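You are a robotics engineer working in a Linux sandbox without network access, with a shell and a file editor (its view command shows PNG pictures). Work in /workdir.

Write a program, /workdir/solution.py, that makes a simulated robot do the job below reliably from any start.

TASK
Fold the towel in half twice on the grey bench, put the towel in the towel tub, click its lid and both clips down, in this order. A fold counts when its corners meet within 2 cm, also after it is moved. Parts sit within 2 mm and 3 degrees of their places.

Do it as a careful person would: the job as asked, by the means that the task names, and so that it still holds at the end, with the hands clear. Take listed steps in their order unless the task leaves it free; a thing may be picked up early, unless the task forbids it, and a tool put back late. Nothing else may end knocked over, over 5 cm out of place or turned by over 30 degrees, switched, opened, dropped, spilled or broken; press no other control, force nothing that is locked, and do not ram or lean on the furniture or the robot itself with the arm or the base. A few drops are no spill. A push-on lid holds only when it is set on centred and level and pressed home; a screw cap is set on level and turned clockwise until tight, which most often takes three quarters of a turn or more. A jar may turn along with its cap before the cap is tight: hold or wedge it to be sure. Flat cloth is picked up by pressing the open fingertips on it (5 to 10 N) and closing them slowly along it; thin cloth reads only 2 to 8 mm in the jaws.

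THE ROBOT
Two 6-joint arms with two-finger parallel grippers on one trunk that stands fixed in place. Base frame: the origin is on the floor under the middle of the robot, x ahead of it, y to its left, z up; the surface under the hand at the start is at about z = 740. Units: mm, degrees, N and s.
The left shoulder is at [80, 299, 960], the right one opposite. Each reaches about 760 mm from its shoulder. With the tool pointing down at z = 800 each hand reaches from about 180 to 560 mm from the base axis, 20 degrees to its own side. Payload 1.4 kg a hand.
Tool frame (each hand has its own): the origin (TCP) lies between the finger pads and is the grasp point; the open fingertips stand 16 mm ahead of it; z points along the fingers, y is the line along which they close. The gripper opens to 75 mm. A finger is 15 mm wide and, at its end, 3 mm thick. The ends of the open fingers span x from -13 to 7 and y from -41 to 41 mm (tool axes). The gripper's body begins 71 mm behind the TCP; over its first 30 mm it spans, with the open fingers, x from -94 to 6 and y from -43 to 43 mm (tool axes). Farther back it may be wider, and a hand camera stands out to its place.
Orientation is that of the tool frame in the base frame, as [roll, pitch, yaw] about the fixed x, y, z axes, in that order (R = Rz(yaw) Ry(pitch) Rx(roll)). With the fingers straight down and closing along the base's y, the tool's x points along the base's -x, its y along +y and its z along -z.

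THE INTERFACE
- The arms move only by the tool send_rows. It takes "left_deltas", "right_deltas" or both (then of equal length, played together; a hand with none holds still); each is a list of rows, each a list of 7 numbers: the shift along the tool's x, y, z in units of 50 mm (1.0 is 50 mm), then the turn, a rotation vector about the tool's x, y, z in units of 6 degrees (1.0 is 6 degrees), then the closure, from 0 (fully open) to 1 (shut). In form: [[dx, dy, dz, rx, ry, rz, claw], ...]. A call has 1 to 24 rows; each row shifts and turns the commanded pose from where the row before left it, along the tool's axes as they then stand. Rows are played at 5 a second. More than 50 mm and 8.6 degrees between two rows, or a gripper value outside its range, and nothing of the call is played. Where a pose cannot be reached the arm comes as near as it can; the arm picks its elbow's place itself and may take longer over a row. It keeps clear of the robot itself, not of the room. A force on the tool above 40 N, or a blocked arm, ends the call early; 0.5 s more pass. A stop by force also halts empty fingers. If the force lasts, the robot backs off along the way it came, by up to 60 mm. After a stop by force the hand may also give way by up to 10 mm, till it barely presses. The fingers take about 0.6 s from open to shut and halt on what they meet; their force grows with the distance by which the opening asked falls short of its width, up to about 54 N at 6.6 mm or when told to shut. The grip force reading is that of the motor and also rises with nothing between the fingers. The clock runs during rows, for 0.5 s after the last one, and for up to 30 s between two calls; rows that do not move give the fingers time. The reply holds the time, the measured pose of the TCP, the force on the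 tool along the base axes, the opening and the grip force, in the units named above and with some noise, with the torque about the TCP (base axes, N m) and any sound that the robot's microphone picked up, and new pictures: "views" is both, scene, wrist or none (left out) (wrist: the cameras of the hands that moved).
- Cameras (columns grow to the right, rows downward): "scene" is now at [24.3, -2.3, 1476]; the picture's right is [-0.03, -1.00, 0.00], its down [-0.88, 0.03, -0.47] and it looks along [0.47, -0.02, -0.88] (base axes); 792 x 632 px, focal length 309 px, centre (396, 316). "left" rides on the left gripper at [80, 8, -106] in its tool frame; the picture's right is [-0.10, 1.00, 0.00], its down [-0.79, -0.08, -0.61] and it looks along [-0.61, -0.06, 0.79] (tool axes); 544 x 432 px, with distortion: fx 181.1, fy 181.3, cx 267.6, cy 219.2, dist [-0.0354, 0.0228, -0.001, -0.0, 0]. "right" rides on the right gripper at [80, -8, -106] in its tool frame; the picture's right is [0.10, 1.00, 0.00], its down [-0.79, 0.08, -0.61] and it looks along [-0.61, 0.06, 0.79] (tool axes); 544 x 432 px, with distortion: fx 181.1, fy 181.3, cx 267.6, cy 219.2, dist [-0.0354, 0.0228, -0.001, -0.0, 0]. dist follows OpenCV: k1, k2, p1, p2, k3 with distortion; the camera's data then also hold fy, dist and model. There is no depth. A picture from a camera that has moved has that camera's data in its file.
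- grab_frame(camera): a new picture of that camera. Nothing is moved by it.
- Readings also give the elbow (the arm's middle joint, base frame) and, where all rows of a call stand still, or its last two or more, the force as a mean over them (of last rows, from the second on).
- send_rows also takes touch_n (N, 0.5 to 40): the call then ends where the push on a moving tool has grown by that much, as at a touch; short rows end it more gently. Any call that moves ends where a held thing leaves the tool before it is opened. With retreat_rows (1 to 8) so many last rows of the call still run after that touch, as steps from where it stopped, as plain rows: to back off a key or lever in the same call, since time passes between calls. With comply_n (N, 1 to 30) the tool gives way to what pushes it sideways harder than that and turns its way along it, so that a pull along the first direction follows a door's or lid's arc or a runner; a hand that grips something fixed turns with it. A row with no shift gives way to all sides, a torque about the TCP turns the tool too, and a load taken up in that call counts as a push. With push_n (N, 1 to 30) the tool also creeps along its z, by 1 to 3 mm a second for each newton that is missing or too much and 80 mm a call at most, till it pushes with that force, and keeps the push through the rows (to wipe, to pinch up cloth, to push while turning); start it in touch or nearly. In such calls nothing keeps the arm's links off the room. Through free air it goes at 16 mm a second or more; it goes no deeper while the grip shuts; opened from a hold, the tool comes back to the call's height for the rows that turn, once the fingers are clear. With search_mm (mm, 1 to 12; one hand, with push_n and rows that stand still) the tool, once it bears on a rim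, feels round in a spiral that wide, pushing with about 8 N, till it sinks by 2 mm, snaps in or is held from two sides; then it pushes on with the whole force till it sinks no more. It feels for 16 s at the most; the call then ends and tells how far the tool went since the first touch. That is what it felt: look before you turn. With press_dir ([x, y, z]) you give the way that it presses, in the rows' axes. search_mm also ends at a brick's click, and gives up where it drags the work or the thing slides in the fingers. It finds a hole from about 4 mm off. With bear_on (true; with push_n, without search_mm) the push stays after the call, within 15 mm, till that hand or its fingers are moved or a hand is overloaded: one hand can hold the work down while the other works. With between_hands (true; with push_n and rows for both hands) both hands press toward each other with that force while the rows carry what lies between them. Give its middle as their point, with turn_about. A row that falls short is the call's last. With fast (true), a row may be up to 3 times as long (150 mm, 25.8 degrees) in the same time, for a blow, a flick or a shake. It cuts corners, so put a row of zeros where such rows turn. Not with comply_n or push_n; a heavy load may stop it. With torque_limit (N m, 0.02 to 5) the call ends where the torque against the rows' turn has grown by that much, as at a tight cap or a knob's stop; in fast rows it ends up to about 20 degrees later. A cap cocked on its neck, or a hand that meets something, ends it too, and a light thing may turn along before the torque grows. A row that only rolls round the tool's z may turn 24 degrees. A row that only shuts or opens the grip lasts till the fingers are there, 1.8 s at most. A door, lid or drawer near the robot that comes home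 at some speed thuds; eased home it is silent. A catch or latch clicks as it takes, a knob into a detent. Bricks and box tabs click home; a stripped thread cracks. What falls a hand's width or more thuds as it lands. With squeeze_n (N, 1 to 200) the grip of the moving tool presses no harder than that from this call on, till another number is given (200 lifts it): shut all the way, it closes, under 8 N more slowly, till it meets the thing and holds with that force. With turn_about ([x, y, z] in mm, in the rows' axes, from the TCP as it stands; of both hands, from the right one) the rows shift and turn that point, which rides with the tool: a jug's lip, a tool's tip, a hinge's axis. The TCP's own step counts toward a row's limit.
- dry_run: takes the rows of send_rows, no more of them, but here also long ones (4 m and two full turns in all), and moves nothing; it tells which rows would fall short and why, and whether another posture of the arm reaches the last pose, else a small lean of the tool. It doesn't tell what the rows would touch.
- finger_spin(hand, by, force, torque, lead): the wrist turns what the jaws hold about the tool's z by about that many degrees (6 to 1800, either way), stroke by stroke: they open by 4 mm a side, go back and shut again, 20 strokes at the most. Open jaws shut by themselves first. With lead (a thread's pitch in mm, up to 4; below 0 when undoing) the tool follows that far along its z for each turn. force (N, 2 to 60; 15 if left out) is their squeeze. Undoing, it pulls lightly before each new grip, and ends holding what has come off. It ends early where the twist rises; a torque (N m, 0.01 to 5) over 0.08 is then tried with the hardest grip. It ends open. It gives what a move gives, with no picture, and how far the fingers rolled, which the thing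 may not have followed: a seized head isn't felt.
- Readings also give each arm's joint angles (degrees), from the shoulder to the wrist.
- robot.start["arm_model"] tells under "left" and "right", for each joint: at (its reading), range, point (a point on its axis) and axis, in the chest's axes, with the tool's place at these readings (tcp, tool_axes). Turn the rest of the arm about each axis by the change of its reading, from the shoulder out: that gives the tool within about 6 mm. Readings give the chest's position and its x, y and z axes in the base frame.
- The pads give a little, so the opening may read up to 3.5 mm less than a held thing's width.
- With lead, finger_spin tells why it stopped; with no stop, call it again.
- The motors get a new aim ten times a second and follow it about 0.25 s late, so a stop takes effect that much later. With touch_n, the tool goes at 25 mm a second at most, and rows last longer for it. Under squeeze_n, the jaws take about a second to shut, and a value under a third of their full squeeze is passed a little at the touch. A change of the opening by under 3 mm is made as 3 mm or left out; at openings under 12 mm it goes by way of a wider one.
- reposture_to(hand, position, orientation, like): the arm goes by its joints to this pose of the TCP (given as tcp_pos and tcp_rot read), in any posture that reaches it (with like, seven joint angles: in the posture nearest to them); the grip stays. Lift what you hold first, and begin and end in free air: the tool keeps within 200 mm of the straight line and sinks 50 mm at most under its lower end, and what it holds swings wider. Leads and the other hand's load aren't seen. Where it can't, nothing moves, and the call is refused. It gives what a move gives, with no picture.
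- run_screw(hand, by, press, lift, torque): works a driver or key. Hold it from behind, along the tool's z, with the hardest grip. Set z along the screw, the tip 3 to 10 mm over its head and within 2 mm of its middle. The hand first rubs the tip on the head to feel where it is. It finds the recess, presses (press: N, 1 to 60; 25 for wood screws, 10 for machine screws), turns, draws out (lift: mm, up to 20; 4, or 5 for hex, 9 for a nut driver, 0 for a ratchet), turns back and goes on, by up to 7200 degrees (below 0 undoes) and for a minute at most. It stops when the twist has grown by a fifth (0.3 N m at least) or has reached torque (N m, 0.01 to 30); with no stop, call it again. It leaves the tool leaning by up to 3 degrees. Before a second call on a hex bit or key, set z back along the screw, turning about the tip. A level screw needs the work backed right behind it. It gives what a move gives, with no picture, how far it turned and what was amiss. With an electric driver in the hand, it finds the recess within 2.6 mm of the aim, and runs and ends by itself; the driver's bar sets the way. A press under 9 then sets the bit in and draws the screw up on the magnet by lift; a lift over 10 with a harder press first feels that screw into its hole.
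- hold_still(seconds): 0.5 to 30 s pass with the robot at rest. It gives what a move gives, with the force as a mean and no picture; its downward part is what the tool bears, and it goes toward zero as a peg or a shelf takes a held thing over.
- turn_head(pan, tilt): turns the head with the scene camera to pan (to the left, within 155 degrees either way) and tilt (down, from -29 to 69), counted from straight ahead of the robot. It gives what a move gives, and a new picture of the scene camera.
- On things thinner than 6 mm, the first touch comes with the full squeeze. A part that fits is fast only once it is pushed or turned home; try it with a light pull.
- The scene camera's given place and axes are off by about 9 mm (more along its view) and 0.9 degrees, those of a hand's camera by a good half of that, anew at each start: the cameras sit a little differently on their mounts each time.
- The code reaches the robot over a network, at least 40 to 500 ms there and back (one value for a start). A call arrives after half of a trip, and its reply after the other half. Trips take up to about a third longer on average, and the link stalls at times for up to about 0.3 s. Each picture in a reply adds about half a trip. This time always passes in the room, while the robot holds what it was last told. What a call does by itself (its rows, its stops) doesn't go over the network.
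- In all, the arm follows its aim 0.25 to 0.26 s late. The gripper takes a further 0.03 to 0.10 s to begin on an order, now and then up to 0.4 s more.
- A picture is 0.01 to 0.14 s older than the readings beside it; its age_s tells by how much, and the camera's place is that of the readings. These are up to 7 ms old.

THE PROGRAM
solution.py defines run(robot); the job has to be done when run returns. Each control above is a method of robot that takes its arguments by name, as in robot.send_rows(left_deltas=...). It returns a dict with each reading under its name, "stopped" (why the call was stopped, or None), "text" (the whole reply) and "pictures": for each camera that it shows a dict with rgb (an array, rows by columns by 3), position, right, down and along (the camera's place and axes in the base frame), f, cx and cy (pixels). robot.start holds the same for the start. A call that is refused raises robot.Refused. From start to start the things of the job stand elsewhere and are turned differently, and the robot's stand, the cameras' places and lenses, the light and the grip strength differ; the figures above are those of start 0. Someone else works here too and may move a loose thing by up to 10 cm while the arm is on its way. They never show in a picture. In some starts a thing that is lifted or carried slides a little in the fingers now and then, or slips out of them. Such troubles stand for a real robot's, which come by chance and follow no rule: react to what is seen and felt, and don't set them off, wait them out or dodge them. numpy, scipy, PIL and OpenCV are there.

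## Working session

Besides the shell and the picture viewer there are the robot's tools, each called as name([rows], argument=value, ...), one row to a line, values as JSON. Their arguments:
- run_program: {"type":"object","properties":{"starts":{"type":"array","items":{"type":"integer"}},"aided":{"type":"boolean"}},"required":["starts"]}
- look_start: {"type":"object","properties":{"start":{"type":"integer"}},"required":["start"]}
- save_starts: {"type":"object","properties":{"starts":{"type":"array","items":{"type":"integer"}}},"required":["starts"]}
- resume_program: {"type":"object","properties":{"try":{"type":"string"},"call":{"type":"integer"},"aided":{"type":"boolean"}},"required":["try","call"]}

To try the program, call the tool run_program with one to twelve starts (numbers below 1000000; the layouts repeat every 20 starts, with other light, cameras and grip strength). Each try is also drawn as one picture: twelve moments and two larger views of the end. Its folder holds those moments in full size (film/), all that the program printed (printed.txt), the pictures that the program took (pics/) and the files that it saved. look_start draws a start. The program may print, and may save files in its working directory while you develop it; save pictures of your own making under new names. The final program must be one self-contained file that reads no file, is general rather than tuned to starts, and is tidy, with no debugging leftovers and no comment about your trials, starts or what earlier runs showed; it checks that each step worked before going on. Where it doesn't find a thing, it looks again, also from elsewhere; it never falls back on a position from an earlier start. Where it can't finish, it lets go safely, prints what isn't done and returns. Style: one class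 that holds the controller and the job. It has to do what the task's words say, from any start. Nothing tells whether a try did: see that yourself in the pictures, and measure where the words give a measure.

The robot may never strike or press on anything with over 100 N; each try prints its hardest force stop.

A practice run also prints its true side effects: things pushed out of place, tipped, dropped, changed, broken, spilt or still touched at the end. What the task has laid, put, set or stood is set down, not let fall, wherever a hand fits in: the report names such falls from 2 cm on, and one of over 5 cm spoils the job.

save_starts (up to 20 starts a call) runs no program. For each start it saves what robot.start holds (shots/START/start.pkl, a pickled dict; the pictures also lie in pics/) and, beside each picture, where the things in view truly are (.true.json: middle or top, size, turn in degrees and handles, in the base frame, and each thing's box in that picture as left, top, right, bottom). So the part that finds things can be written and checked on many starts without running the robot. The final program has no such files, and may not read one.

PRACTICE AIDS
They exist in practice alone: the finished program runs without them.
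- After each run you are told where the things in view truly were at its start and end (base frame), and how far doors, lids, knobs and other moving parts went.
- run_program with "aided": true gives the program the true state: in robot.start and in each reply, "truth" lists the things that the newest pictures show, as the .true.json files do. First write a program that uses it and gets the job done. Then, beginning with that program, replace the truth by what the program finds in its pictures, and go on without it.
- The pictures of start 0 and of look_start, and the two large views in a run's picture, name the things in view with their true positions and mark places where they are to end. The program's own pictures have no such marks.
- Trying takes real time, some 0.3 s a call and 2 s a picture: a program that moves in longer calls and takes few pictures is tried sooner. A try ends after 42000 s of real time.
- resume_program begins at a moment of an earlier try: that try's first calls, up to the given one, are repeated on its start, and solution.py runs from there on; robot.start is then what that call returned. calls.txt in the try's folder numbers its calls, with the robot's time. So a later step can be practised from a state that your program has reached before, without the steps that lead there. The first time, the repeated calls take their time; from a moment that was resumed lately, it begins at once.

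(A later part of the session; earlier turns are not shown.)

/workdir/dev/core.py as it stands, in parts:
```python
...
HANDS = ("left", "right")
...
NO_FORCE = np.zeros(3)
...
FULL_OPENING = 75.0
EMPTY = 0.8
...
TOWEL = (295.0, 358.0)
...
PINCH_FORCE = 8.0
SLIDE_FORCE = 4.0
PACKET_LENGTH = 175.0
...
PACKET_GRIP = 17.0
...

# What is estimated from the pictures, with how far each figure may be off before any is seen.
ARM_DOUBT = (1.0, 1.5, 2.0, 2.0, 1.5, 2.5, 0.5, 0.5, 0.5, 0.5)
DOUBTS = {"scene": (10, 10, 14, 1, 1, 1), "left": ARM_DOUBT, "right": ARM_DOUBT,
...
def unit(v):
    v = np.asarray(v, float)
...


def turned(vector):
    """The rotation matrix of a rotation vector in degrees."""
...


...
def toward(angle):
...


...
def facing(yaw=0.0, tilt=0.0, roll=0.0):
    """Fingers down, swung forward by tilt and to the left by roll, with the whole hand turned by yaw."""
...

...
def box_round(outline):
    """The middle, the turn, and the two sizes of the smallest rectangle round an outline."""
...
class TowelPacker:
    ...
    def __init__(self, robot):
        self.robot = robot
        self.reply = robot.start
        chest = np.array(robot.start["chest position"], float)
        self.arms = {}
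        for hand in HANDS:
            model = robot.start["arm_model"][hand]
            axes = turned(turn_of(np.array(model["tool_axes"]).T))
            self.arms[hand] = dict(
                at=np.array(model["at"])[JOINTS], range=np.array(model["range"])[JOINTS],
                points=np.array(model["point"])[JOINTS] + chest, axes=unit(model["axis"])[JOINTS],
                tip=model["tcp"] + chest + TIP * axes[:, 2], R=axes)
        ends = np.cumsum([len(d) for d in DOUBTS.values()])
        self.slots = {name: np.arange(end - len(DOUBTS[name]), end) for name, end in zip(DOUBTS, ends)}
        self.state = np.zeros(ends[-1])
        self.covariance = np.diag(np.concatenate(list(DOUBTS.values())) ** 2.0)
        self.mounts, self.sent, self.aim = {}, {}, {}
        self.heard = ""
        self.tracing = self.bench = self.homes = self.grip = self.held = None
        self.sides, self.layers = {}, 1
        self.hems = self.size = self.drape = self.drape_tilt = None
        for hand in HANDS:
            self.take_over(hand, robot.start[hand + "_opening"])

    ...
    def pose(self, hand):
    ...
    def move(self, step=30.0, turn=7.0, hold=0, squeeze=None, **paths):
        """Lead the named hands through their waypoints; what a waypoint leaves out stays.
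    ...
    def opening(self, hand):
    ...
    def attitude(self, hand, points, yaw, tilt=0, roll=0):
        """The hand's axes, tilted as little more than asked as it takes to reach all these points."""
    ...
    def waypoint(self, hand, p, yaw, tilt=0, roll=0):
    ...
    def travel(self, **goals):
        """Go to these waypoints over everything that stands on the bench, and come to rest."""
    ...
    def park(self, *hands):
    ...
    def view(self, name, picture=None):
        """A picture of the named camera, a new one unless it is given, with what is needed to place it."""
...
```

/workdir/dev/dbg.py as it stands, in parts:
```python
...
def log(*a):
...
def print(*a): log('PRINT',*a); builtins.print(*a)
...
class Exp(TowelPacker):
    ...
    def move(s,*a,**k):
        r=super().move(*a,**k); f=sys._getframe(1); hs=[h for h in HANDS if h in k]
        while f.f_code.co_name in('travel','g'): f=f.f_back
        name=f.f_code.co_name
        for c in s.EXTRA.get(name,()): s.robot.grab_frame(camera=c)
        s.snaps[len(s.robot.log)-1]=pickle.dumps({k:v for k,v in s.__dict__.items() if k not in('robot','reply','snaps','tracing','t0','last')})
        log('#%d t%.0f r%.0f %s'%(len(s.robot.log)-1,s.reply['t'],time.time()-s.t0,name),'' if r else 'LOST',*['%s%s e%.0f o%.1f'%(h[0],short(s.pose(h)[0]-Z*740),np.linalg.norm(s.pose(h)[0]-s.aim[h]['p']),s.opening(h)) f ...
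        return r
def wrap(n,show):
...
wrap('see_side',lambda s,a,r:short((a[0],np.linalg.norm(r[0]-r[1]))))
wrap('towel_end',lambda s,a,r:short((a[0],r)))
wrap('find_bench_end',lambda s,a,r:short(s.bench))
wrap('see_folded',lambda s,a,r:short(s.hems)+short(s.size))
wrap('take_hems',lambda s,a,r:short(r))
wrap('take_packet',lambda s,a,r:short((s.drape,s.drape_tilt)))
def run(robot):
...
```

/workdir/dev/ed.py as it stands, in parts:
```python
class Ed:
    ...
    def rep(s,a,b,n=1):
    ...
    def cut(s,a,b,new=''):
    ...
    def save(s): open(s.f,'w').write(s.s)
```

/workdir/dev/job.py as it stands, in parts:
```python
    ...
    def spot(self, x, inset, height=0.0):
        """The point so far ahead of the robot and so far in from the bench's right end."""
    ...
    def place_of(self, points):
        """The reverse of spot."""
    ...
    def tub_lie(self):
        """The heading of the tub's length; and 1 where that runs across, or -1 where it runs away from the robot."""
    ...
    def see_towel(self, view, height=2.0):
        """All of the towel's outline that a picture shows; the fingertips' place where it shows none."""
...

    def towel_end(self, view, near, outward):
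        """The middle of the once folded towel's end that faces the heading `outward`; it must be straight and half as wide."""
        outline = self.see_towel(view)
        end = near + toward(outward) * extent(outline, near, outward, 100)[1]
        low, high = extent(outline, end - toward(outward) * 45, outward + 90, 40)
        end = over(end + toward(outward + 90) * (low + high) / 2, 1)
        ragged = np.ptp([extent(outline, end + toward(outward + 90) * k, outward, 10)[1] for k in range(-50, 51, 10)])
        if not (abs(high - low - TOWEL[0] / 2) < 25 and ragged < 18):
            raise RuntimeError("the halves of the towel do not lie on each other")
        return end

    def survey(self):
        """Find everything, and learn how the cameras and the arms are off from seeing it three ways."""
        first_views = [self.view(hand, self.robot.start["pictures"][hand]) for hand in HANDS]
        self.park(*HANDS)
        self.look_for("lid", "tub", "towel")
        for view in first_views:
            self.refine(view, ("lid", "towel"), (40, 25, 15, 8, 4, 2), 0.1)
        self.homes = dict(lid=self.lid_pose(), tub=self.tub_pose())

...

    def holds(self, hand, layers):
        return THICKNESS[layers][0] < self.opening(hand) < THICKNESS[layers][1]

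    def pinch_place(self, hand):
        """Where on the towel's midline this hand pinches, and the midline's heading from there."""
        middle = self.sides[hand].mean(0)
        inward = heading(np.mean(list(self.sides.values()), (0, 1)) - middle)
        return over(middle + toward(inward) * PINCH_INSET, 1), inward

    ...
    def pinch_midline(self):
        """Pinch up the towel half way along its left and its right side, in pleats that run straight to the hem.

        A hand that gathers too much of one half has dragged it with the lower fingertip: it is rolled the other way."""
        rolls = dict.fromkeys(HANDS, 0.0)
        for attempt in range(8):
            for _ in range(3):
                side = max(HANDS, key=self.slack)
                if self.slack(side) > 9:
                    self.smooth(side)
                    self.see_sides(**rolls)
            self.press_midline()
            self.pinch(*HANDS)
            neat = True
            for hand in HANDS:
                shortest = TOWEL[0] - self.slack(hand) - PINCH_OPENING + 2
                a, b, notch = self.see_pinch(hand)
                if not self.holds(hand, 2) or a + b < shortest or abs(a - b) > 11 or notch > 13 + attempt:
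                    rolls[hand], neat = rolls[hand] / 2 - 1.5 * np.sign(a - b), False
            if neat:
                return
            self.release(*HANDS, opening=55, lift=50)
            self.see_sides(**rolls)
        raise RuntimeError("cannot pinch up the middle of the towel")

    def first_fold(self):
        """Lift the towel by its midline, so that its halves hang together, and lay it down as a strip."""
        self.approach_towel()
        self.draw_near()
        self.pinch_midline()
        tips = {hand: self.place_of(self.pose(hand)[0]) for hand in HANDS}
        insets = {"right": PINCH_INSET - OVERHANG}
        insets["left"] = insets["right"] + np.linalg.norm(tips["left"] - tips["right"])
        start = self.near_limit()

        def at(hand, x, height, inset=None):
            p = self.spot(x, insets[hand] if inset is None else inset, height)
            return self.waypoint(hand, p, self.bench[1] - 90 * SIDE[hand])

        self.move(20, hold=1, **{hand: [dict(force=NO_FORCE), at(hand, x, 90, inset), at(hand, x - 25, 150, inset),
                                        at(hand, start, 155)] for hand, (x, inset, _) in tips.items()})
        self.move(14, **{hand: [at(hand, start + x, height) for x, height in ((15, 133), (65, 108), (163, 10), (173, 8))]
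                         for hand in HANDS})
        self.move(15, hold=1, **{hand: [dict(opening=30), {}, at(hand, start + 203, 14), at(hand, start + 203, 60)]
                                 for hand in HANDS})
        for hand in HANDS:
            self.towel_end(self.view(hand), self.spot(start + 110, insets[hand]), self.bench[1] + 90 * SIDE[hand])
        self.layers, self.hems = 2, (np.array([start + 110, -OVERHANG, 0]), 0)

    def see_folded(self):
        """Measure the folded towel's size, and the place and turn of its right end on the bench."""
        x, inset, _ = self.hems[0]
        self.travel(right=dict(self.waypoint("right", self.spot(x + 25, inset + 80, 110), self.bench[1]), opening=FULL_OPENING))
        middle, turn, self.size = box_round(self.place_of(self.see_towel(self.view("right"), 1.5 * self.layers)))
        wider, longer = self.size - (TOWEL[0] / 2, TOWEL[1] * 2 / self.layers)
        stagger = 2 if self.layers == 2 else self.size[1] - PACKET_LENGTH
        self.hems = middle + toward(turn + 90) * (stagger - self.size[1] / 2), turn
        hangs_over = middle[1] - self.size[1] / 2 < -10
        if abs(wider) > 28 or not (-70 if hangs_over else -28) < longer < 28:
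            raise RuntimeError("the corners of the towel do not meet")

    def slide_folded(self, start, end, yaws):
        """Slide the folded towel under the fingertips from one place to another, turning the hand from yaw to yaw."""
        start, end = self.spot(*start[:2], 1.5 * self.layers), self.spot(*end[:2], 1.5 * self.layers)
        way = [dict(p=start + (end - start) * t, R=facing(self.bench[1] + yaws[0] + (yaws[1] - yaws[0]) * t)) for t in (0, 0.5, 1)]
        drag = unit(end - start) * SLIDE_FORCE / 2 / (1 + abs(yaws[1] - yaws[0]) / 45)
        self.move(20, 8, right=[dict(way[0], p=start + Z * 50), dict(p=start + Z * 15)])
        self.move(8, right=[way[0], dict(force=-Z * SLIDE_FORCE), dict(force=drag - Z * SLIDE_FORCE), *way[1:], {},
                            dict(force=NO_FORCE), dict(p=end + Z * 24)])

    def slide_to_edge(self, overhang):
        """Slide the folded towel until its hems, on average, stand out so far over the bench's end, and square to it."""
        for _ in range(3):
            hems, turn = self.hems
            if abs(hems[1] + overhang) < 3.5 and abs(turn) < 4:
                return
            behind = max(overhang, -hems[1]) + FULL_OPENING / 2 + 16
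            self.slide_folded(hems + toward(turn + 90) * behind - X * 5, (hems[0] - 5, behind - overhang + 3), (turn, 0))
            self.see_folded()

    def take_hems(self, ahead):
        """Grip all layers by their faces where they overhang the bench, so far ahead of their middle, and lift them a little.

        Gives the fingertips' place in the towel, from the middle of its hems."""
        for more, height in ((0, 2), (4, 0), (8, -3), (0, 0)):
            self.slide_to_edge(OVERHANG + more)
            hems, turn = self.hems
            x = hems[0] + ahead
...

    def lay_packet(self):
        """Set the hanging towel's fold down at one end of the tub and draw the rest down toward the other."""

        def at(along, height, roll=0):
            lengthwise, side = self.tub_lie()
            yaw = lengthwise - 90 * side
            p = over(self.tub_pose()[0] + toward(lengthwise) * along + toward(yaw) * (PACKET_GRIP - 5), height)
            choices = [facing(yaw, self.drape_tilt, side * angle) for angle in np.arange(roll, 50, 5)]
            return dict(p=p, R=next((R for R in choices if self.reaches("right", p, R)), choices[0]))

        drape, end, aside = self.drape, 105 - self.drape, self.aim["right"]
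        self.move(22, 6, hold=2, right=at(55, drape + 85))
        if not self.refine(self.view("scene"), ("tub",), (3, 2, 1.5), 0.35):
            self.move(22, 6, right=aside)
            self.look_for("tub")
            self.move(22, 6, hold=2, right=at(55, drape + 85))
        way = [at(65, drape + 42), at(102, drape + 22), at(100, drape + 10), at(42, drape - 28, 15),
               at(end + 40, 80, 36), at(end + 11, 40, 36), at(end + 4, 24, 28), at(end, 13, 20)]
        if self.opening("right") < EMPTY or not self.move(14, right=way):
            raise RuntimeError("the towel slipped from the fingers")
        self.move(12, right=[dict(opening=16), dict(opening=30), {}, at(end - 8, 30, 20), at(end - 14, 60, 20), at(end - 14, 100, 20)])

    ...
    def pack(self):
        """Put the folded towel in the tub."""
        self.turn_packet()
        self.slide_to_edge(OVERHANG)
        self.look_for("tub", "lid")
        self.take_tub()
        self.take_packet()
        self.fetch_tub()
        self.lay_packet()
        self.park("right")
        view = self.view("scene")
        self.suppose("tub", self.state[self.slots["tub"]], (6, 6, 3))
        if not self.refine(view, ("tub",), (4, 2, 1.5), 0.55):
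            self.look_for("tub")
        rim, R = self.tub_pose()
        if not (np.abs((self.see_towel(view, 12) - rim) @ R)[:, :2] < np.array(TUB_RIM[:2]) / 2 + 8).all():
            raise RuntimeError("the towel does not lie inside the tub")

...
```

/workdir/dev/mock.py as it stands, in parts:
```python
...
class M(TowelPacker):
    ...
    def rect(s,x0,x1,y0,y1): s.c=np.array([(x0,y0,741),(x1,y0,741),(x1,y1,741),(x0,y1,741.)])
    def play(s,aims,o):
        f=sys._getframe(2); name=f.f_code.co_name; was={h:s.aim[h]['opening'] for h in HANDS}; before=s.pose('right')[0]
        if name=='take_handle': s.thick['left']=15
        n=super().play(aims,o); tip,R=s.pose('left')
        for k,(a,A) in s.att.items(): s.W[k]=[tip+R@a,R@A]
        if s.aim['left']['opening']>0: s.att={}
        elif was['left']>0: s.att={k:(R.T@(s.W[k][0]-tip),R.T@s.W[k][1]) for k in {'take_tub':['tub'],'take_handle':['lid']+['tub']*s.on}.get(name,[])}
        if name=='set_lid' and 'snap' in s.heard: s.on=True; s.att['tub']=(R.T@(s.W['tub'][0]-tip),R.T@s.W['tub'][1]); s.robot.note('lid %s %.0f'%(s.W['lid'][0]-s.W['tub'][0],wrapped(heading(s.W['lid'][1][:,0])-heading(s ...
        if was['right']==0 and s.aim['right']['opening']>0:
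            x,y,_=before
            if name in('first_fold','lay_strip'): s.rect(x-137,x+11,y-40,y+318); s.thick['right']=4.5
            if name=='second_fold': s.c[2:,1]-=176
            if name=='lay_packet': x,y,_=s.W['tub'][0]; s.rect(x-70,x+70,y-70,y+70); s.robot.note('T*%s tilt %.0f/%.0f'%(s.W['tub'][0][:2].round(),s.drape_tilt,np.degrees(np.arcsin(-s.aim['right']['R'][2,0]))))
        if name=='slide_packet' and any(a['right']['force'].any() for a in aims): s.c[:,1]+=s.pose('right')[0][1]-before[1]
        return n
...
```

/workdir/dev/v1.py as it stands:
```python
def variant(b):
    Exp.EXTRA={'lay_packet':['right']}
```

View /workdir/pics/z.png

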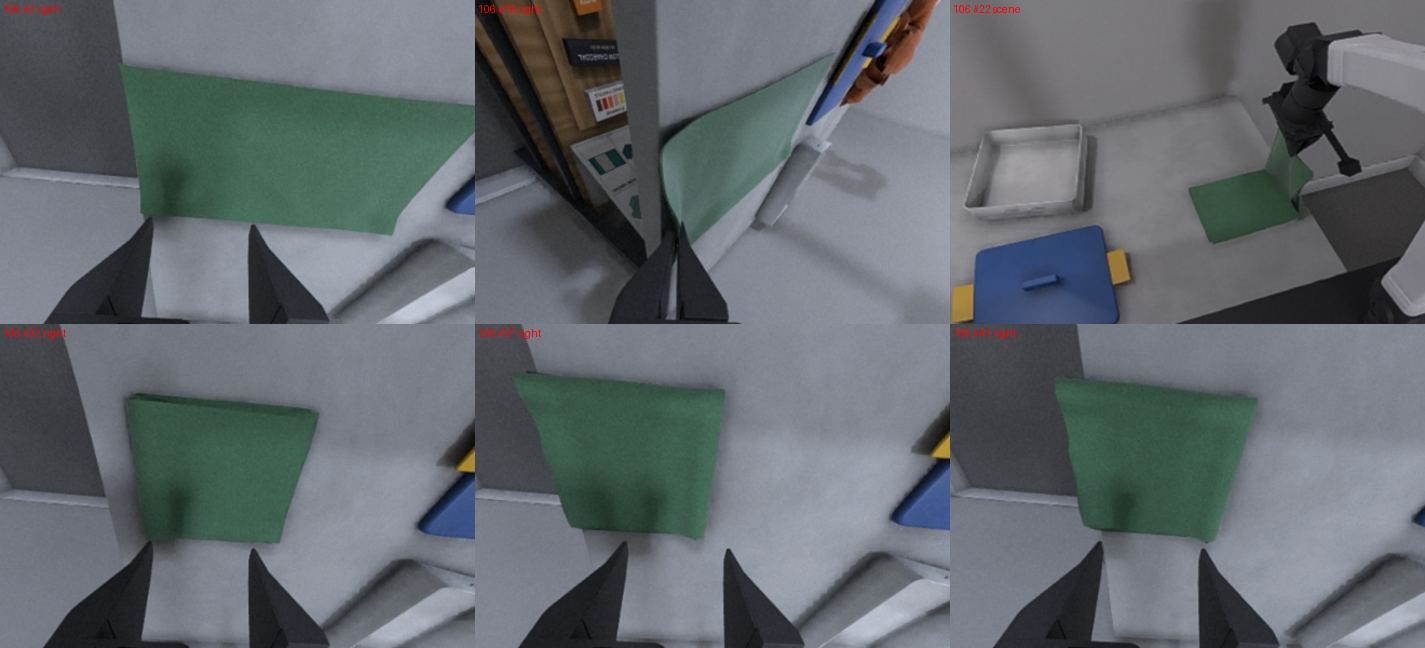

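```bash
cd /workdir/dev; python3 - <<'E'
import re,glob
o=[]
for d in sorted(glob.glob('/workdir/runs/02[589]_start*/log.txt')+glob.glob('/workdir/runs/032_start*/log.txt')):
    m=re.findall(r'take_packet +r\(\S+ (\S+) (\S+)\) e(\d+) o(\S+)',open(d).read())
    if len(m)>4: o.append('%.0f/%s/%s'%(float(m[2][1]),m[2][3],m[4][3]))
print('z/opening/opening hanging:',*o)
from ed import Ed
e=Ed('job.py')
e.rep("if not self.holds(hand, 2) or a + b","if self.opening(hand) < PLEAT or a + b")
e.cut('    def holds(self, hand','    def pinch_place(')
e.cut('    def towel_end(','    def survey(')
e.cut('''        for hand in HANDS:
            self.towel_end(''','    def lay_packet(','''        self.layers, self.hems = 2, (np.array([start + 110, -OVERHANG, 0]), 0)
        self.park("left")
        self.see_folded()

    def see_folded(self):
        """Check the folded towel's size, and keep the place and turn of its right end. Gives the place of its middle."""
        x, inset, _ = self.hems[0]
        self.travel(right=dict(self.waypoint("right", self.spot(x + 25, inset + 80, 110), self.bench[1]), opening=FULL_OPENING))
        middle, turn, (width, length) = box_round(self.place_of(self.see_towel(self.view("right"), 1.5 * self.layers)))
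        stagger = 2 if self.layers == 2 else length - PACKET_LENGTH
        self.hems = middle + toward(turn + 90) * (stagger - length / 2), turn
        droops = middle[1] - length / 2 < -10
        if abs(width - TOWEL[0] / 2) > 28 or not (0.6 if droops else 0.84) < length * self.layers / 2 / TOWEL[1] < 1.16:
            raise RuntimeError("the corners of the towel do not meet")
        return middle

    def slide_folded(self, start, end, first_yaw, last_yaw):
        """Slide the folded towel under the fingertips from one place to another, while the hand turns."""
        start, end = (self.spot(*place[:2], 1.5 * self.layers) for place in (start, end))
        way = [dict(p=p, R=facing(self.bench[1] + yaw)) for p, yaw in zip(np.linspace(start, end, 3), np.linspace(first_yaw, last_yaw, 3))]
        drag = unit(end - start) * SLIDE_FORCE / 2 / (1 + abs(last_yaw - first_yaw) / 45)
        self.move(20, 8, right=[dict(way[0], p=start + Z * 50), dict(p=start + Z * 15)])
        self.move(8, right=[way[0], dict(force=-Z * SLIDE_FORCE), dict(force=drag - Z * SLIDE_FORCE), *way[1:], {},
                            dict(force=NO_FORCE), dict(p=end + Z * 24)])

    def slide_to_edge(self, overhang=OVERHANG):
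        """Slide the folded towel until its hems, on average, stand out so far over the bench's end, and square to it."""
        for _ in range(3):
            hems, turn = self.hems
            if abs(hems[1] + overhang) < 3.5 and abs(turn) < 4:
                return
            behind = max(overhang, -hems[1]) + FULL_OPENING / 2 + 16
            self.slide_folded(hems + toward(turn + 90) * behind - X * 5, (hems[0] - 5, behind - overhang + 1), turn, 0)
            self.see_folded()

    def hem_way(self, *places, turn=0.0):
        """Waypoints for the hand that holds the hems, from places on the bench with a height and a roll each."""
        return [self.waypoint("right", self.spot(x, inset, height), self.bench[1] + turn, self.hem_tilt, roll)
                for x, inset, height, roll in places]

    def take_hems(self):
        """Grip all layers by their faces where they overhang the bench, and lift them a little.

        Gives how far ahead the hand is, and where it holds, from the middle of the hems."""

        def holds_all():
            return THICKNESS[self.layers][0] < self.opening("right") < THICKNESS[self.layers][1]

        for more, height in ((0, 2), (4, 0), (8, -3), (0, 0)):
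            self.slide_to_edge(OVERHANG + more)
            hems, turn = self.hems
            x, yaw = hems[0] + HEM_GRIP[self.layers], self.bench[1] + turn
            p, outside = self.spot(x, -5, height), self.spot(x, -37, height)
            R = self.attitude("right", [p, outside], yaw, 15, 55)
            self.move(35, 8, right=[dict(p=outside + Z * 60, R=R, opening=FULL_OPENING), dict(p=outside)])
            self.move(10, right=[dict(p=p - Z * 2), {}] + [dict(p=p - Z * opening / 30, opening=opening) for opening in (60, 48, 36, 24)])
            self.move(hold=4, squeeze=HEM_SQUEEZE, right=dict(opening=0))
            hold = (self.place_of(self.pose("right")[0]) - hems) @ turned(Z * turn)
            self.hem_tilt = np.degrees(np.arcsin(R[:, 2] @ toward(yaw)))
            if holds_all() and self.move(18, right=self.hem_way((x, 0, 25, 50))) and holds_all():
                return x, hold[:2]
            self.move(10, right=[dict(p=p + Z * 4, R=R), dict(opening=30), {}, dict(p=outside)])
            self.see_folded()
        raise RuntimeError("cannot grip all layers of the folded towel")

    def carry_hems(self, way, step=16, hold=0):
        if self.opening("right") < EMPTY or not self.move(step, hold=hold, right=way):
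            raise RuntimeError("the towel slipped from the fingers")

    def second_fold(self):
        """Lift the strip's right end, which draws its left end near, and lay the one on the other."""
        x, (ahead, depth) = self.take_hems()
        self.carry_hems(self.hem_way((x, 12, 80, 30), (x, 5, 160, 15), (x, 0, 200, 10), (x, 45, 165, 0)), hold=1)
        outline = self.place_of(self.see_towel(self.view("right")))
        middle, turn, size = box_round(outline[outline[:, 1] > outline[:, 1].max() - 80])
        left, short = toward(turn + 90), depth + 5.5 - LAYER_CREEP * self.tub_lie()[1]
        goal = middle + toward(turn) * ahead + left * (size[1] / 2 - short)

        def way(*places):
            return self.hem_way(*[(*(goal + left * along)[:2], height, roll) for along, height, roll in places], turn=turn)

        self.carry_hems(way((-95, 135, -15), (-45, 90, -28), (-14, 42, -30), (-5, 24, -26), (0, 13, -20)), hold=1)
        self.move(16, right=[dict(opening=16), dict(opening=30), {}, *way((8, 30, -20), (14, 60, -20))])
        self.layers, self.hems = 4, (goal - left * (PACKET_LENGTH - depth), turn)

    def turn_packet(self):
        """Turn the twice folded towel half round, so that its hems come to the bench's end."""
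        middle = self.see_folded()
        self.slide_folded(middle, (middle[0], PACKET_LENGTH / 2 - OVERHANG), self.hems[1] + 100, -80)
        self.hems = np.array([middle[0], -OVERHANG, 0]), 0
        self.see_folded()

    def take_packet(self):
        """Take up the twice folded towel by its hems, and let it hang."""
        x, (_, depth) = self.take_hems()
        self.drape = PACKET_LENGTH - depth
        self.carry_hems(self.hem_way((x, 22, 80, 25), (x, 90, 155, 0), (x, 120, self.drape + 30, 0), (x, 90, self.drape + 85, 0)))

''')
e.rep("toward(yaw) * (PACKET_GRIP - 5)","toward(yaw) * (HEM_GRIP[4] - 5)").rep("facing(yaw, self.drape_tilt,","facing(yaw, self.hem_tilt,")
e.rep('''        way = [at(65, drape + 42), at(102, drape + 22), at(100, drape + 10), at(42, drape - 28, 15),
               at(end + 40, 80, 36), at(end + 11, 40, 36), at(end + 4, 24, 28), at(end, 13, 20)]
        if self.opening("right") < EMPTY or not self.move(14, right=way):
            raise RuntimeError("the towel slipped from the fingers")
''','''        self.carry_hems([at(65, drape + 42), at(102, drape + 22), at(100, drape + 10), at(42, drape - 28, 15),
                         at(end + 40, 80, 36), at(end + 11, 40, 36), at(end + 4, 24, 28), at(end, 13, 20)], 14)
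''').rep("        self.slide_to_edge(OVERHANG)\n","        self.slide_to_edge()\n").save()
c=Ed('core.py')
c.cut('SLIDE_FORCE =','\n# What is estimated','''PLEAT = 1.5
SLIDE_FORCE = 4.0
PACKET_LENGTH = 175.0
OVERHANG = 18.0
HEM_SQUEEZE = 8
LAYER_CREEP = 4.5  # how far the upper half draws back on the lower as the towel is laid in the tub
# By the number of layers: how far ahead of their middle the hems are gripped, and what the jaws may then read.
HEM_GRIP = {2: -10.0, 4: 17.0}
THICKNESS = {2: (2.65, 5.0), 4: (3.85, 7.5)}
''').rep("self.hems = self.size = self.drape = self.drape_tilt = None","self.hems = self.hem_tilt = self.drape = None").save()
d=Ed('dbg.py')
d.cut("wrap('towel_end'","wrap('find_bench_end'").rep("short(s.hems)+short(s.size))","short(s.hems))\n_box=box_round\ndef box_round(o):\n    r=_box(o); log('    box',short(r)); return r").rep("s.drape_tilt","s.hem_tilt").rep("in('travel','g')","in('travel','g','carry_hems')").save()
m=Ed('mock.py')
m.rep("s.rect(x-137,x+11,y-40,y+318); s.thick['right']=4.5","s.rect(x-137,x+11,y-40,y+318); s.thick['right']=4.2").rep("if name=='second_fold': s.c[2:,1]-=176","if name=='second_fold': s.rect(x-64,x+84,y+14-180,y+14)").rep("s.drape_tilt","s.hem_tilt")
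m.rep("if name=='slide_packet' and","if name=='carry_hems' and s.layers==2 and s.aim['right']['p'][2]>880: s.c[2:,1]=s.ye+216\n        if name=='slide_folded' and").save()
E
sh mk.sh v1.py; python3 smoke2.py | tail -3; python3 mock.py 2 5 13 15 18 2>&1 | tail -8 | cut -c1-330
```

```text
z/opening/opening hanging: 10/4.7/4.7 9/4.9/4.8 8/4.9/4.5 8/4.7/4.7 5/4.8/4.6 10/4.8/4.8 -3/9.9/75.0 6/4.6/4.6 6/4.8/4.6 7/4.8/4.8 4/5.1/4.7 5/4.9/4.7 8/5.1/4.8 9/4.7/4.7 7/4.8/4.5 6/4.6/4.6 4/7.6/75.1 4/4.6/4.6 4/4.6/4.5 4/4.9/4.6 7/4.9/4.5 6/4.8/4.8 8/4.9/4.5 6/5.4/4.8 10/5.0/4.8 6/4.8/4.8 4/4.4/4.4 8/5.0/4.7 -2/12.6/75.1 6/4.8/4.8 8/4.7/4.7 5/5.1/4.7 4/4.6/4.6 4/8.1/74.8 7/4.8/4.8 9/4.4/4.4 6/4.8/4.6 8/4.8/4.7 3/4.8/4.6 4/4.9/4.7 7/4.8/4.8 6/4.8/4.8 3/6.8/4.6 5/3.4/75.0
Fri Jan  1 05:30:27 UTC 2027
smoke ok up to call 9
2 t224 home [-10.   0.] -0 ['lay_packet: T*[ 380. -114.] tilt 15/14', 'set_lid: lid [ -0.   0. -51.] 0']
5 t239 home [-13.  -0.] 0 ['park: stand left [341.7 113.6 895.3]', 'lay_packet: T*[390. -30.] tilt 15/14', 'set_lid: lid [ -0.   0. -51.] -0']
13 t237 home [-12.  -0.] 0 ['lay_packet: T*[397. -30.] tilt 15/14', 'set_lid: lid [ -0.   0. -51.] -0']
15 t251 home [-11.   0.] -0 ['lay_packet: T*[439. -97.] tilt 15/14', 'set_lid: lid [ -0.   0. -51.] -0']
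18 t247 home [-12.  -0.] 0 ['lay_packet: T*[400. -30.] tilt 15/14', 'set_lid: lid [ -0.   0. -51.] 0']
```

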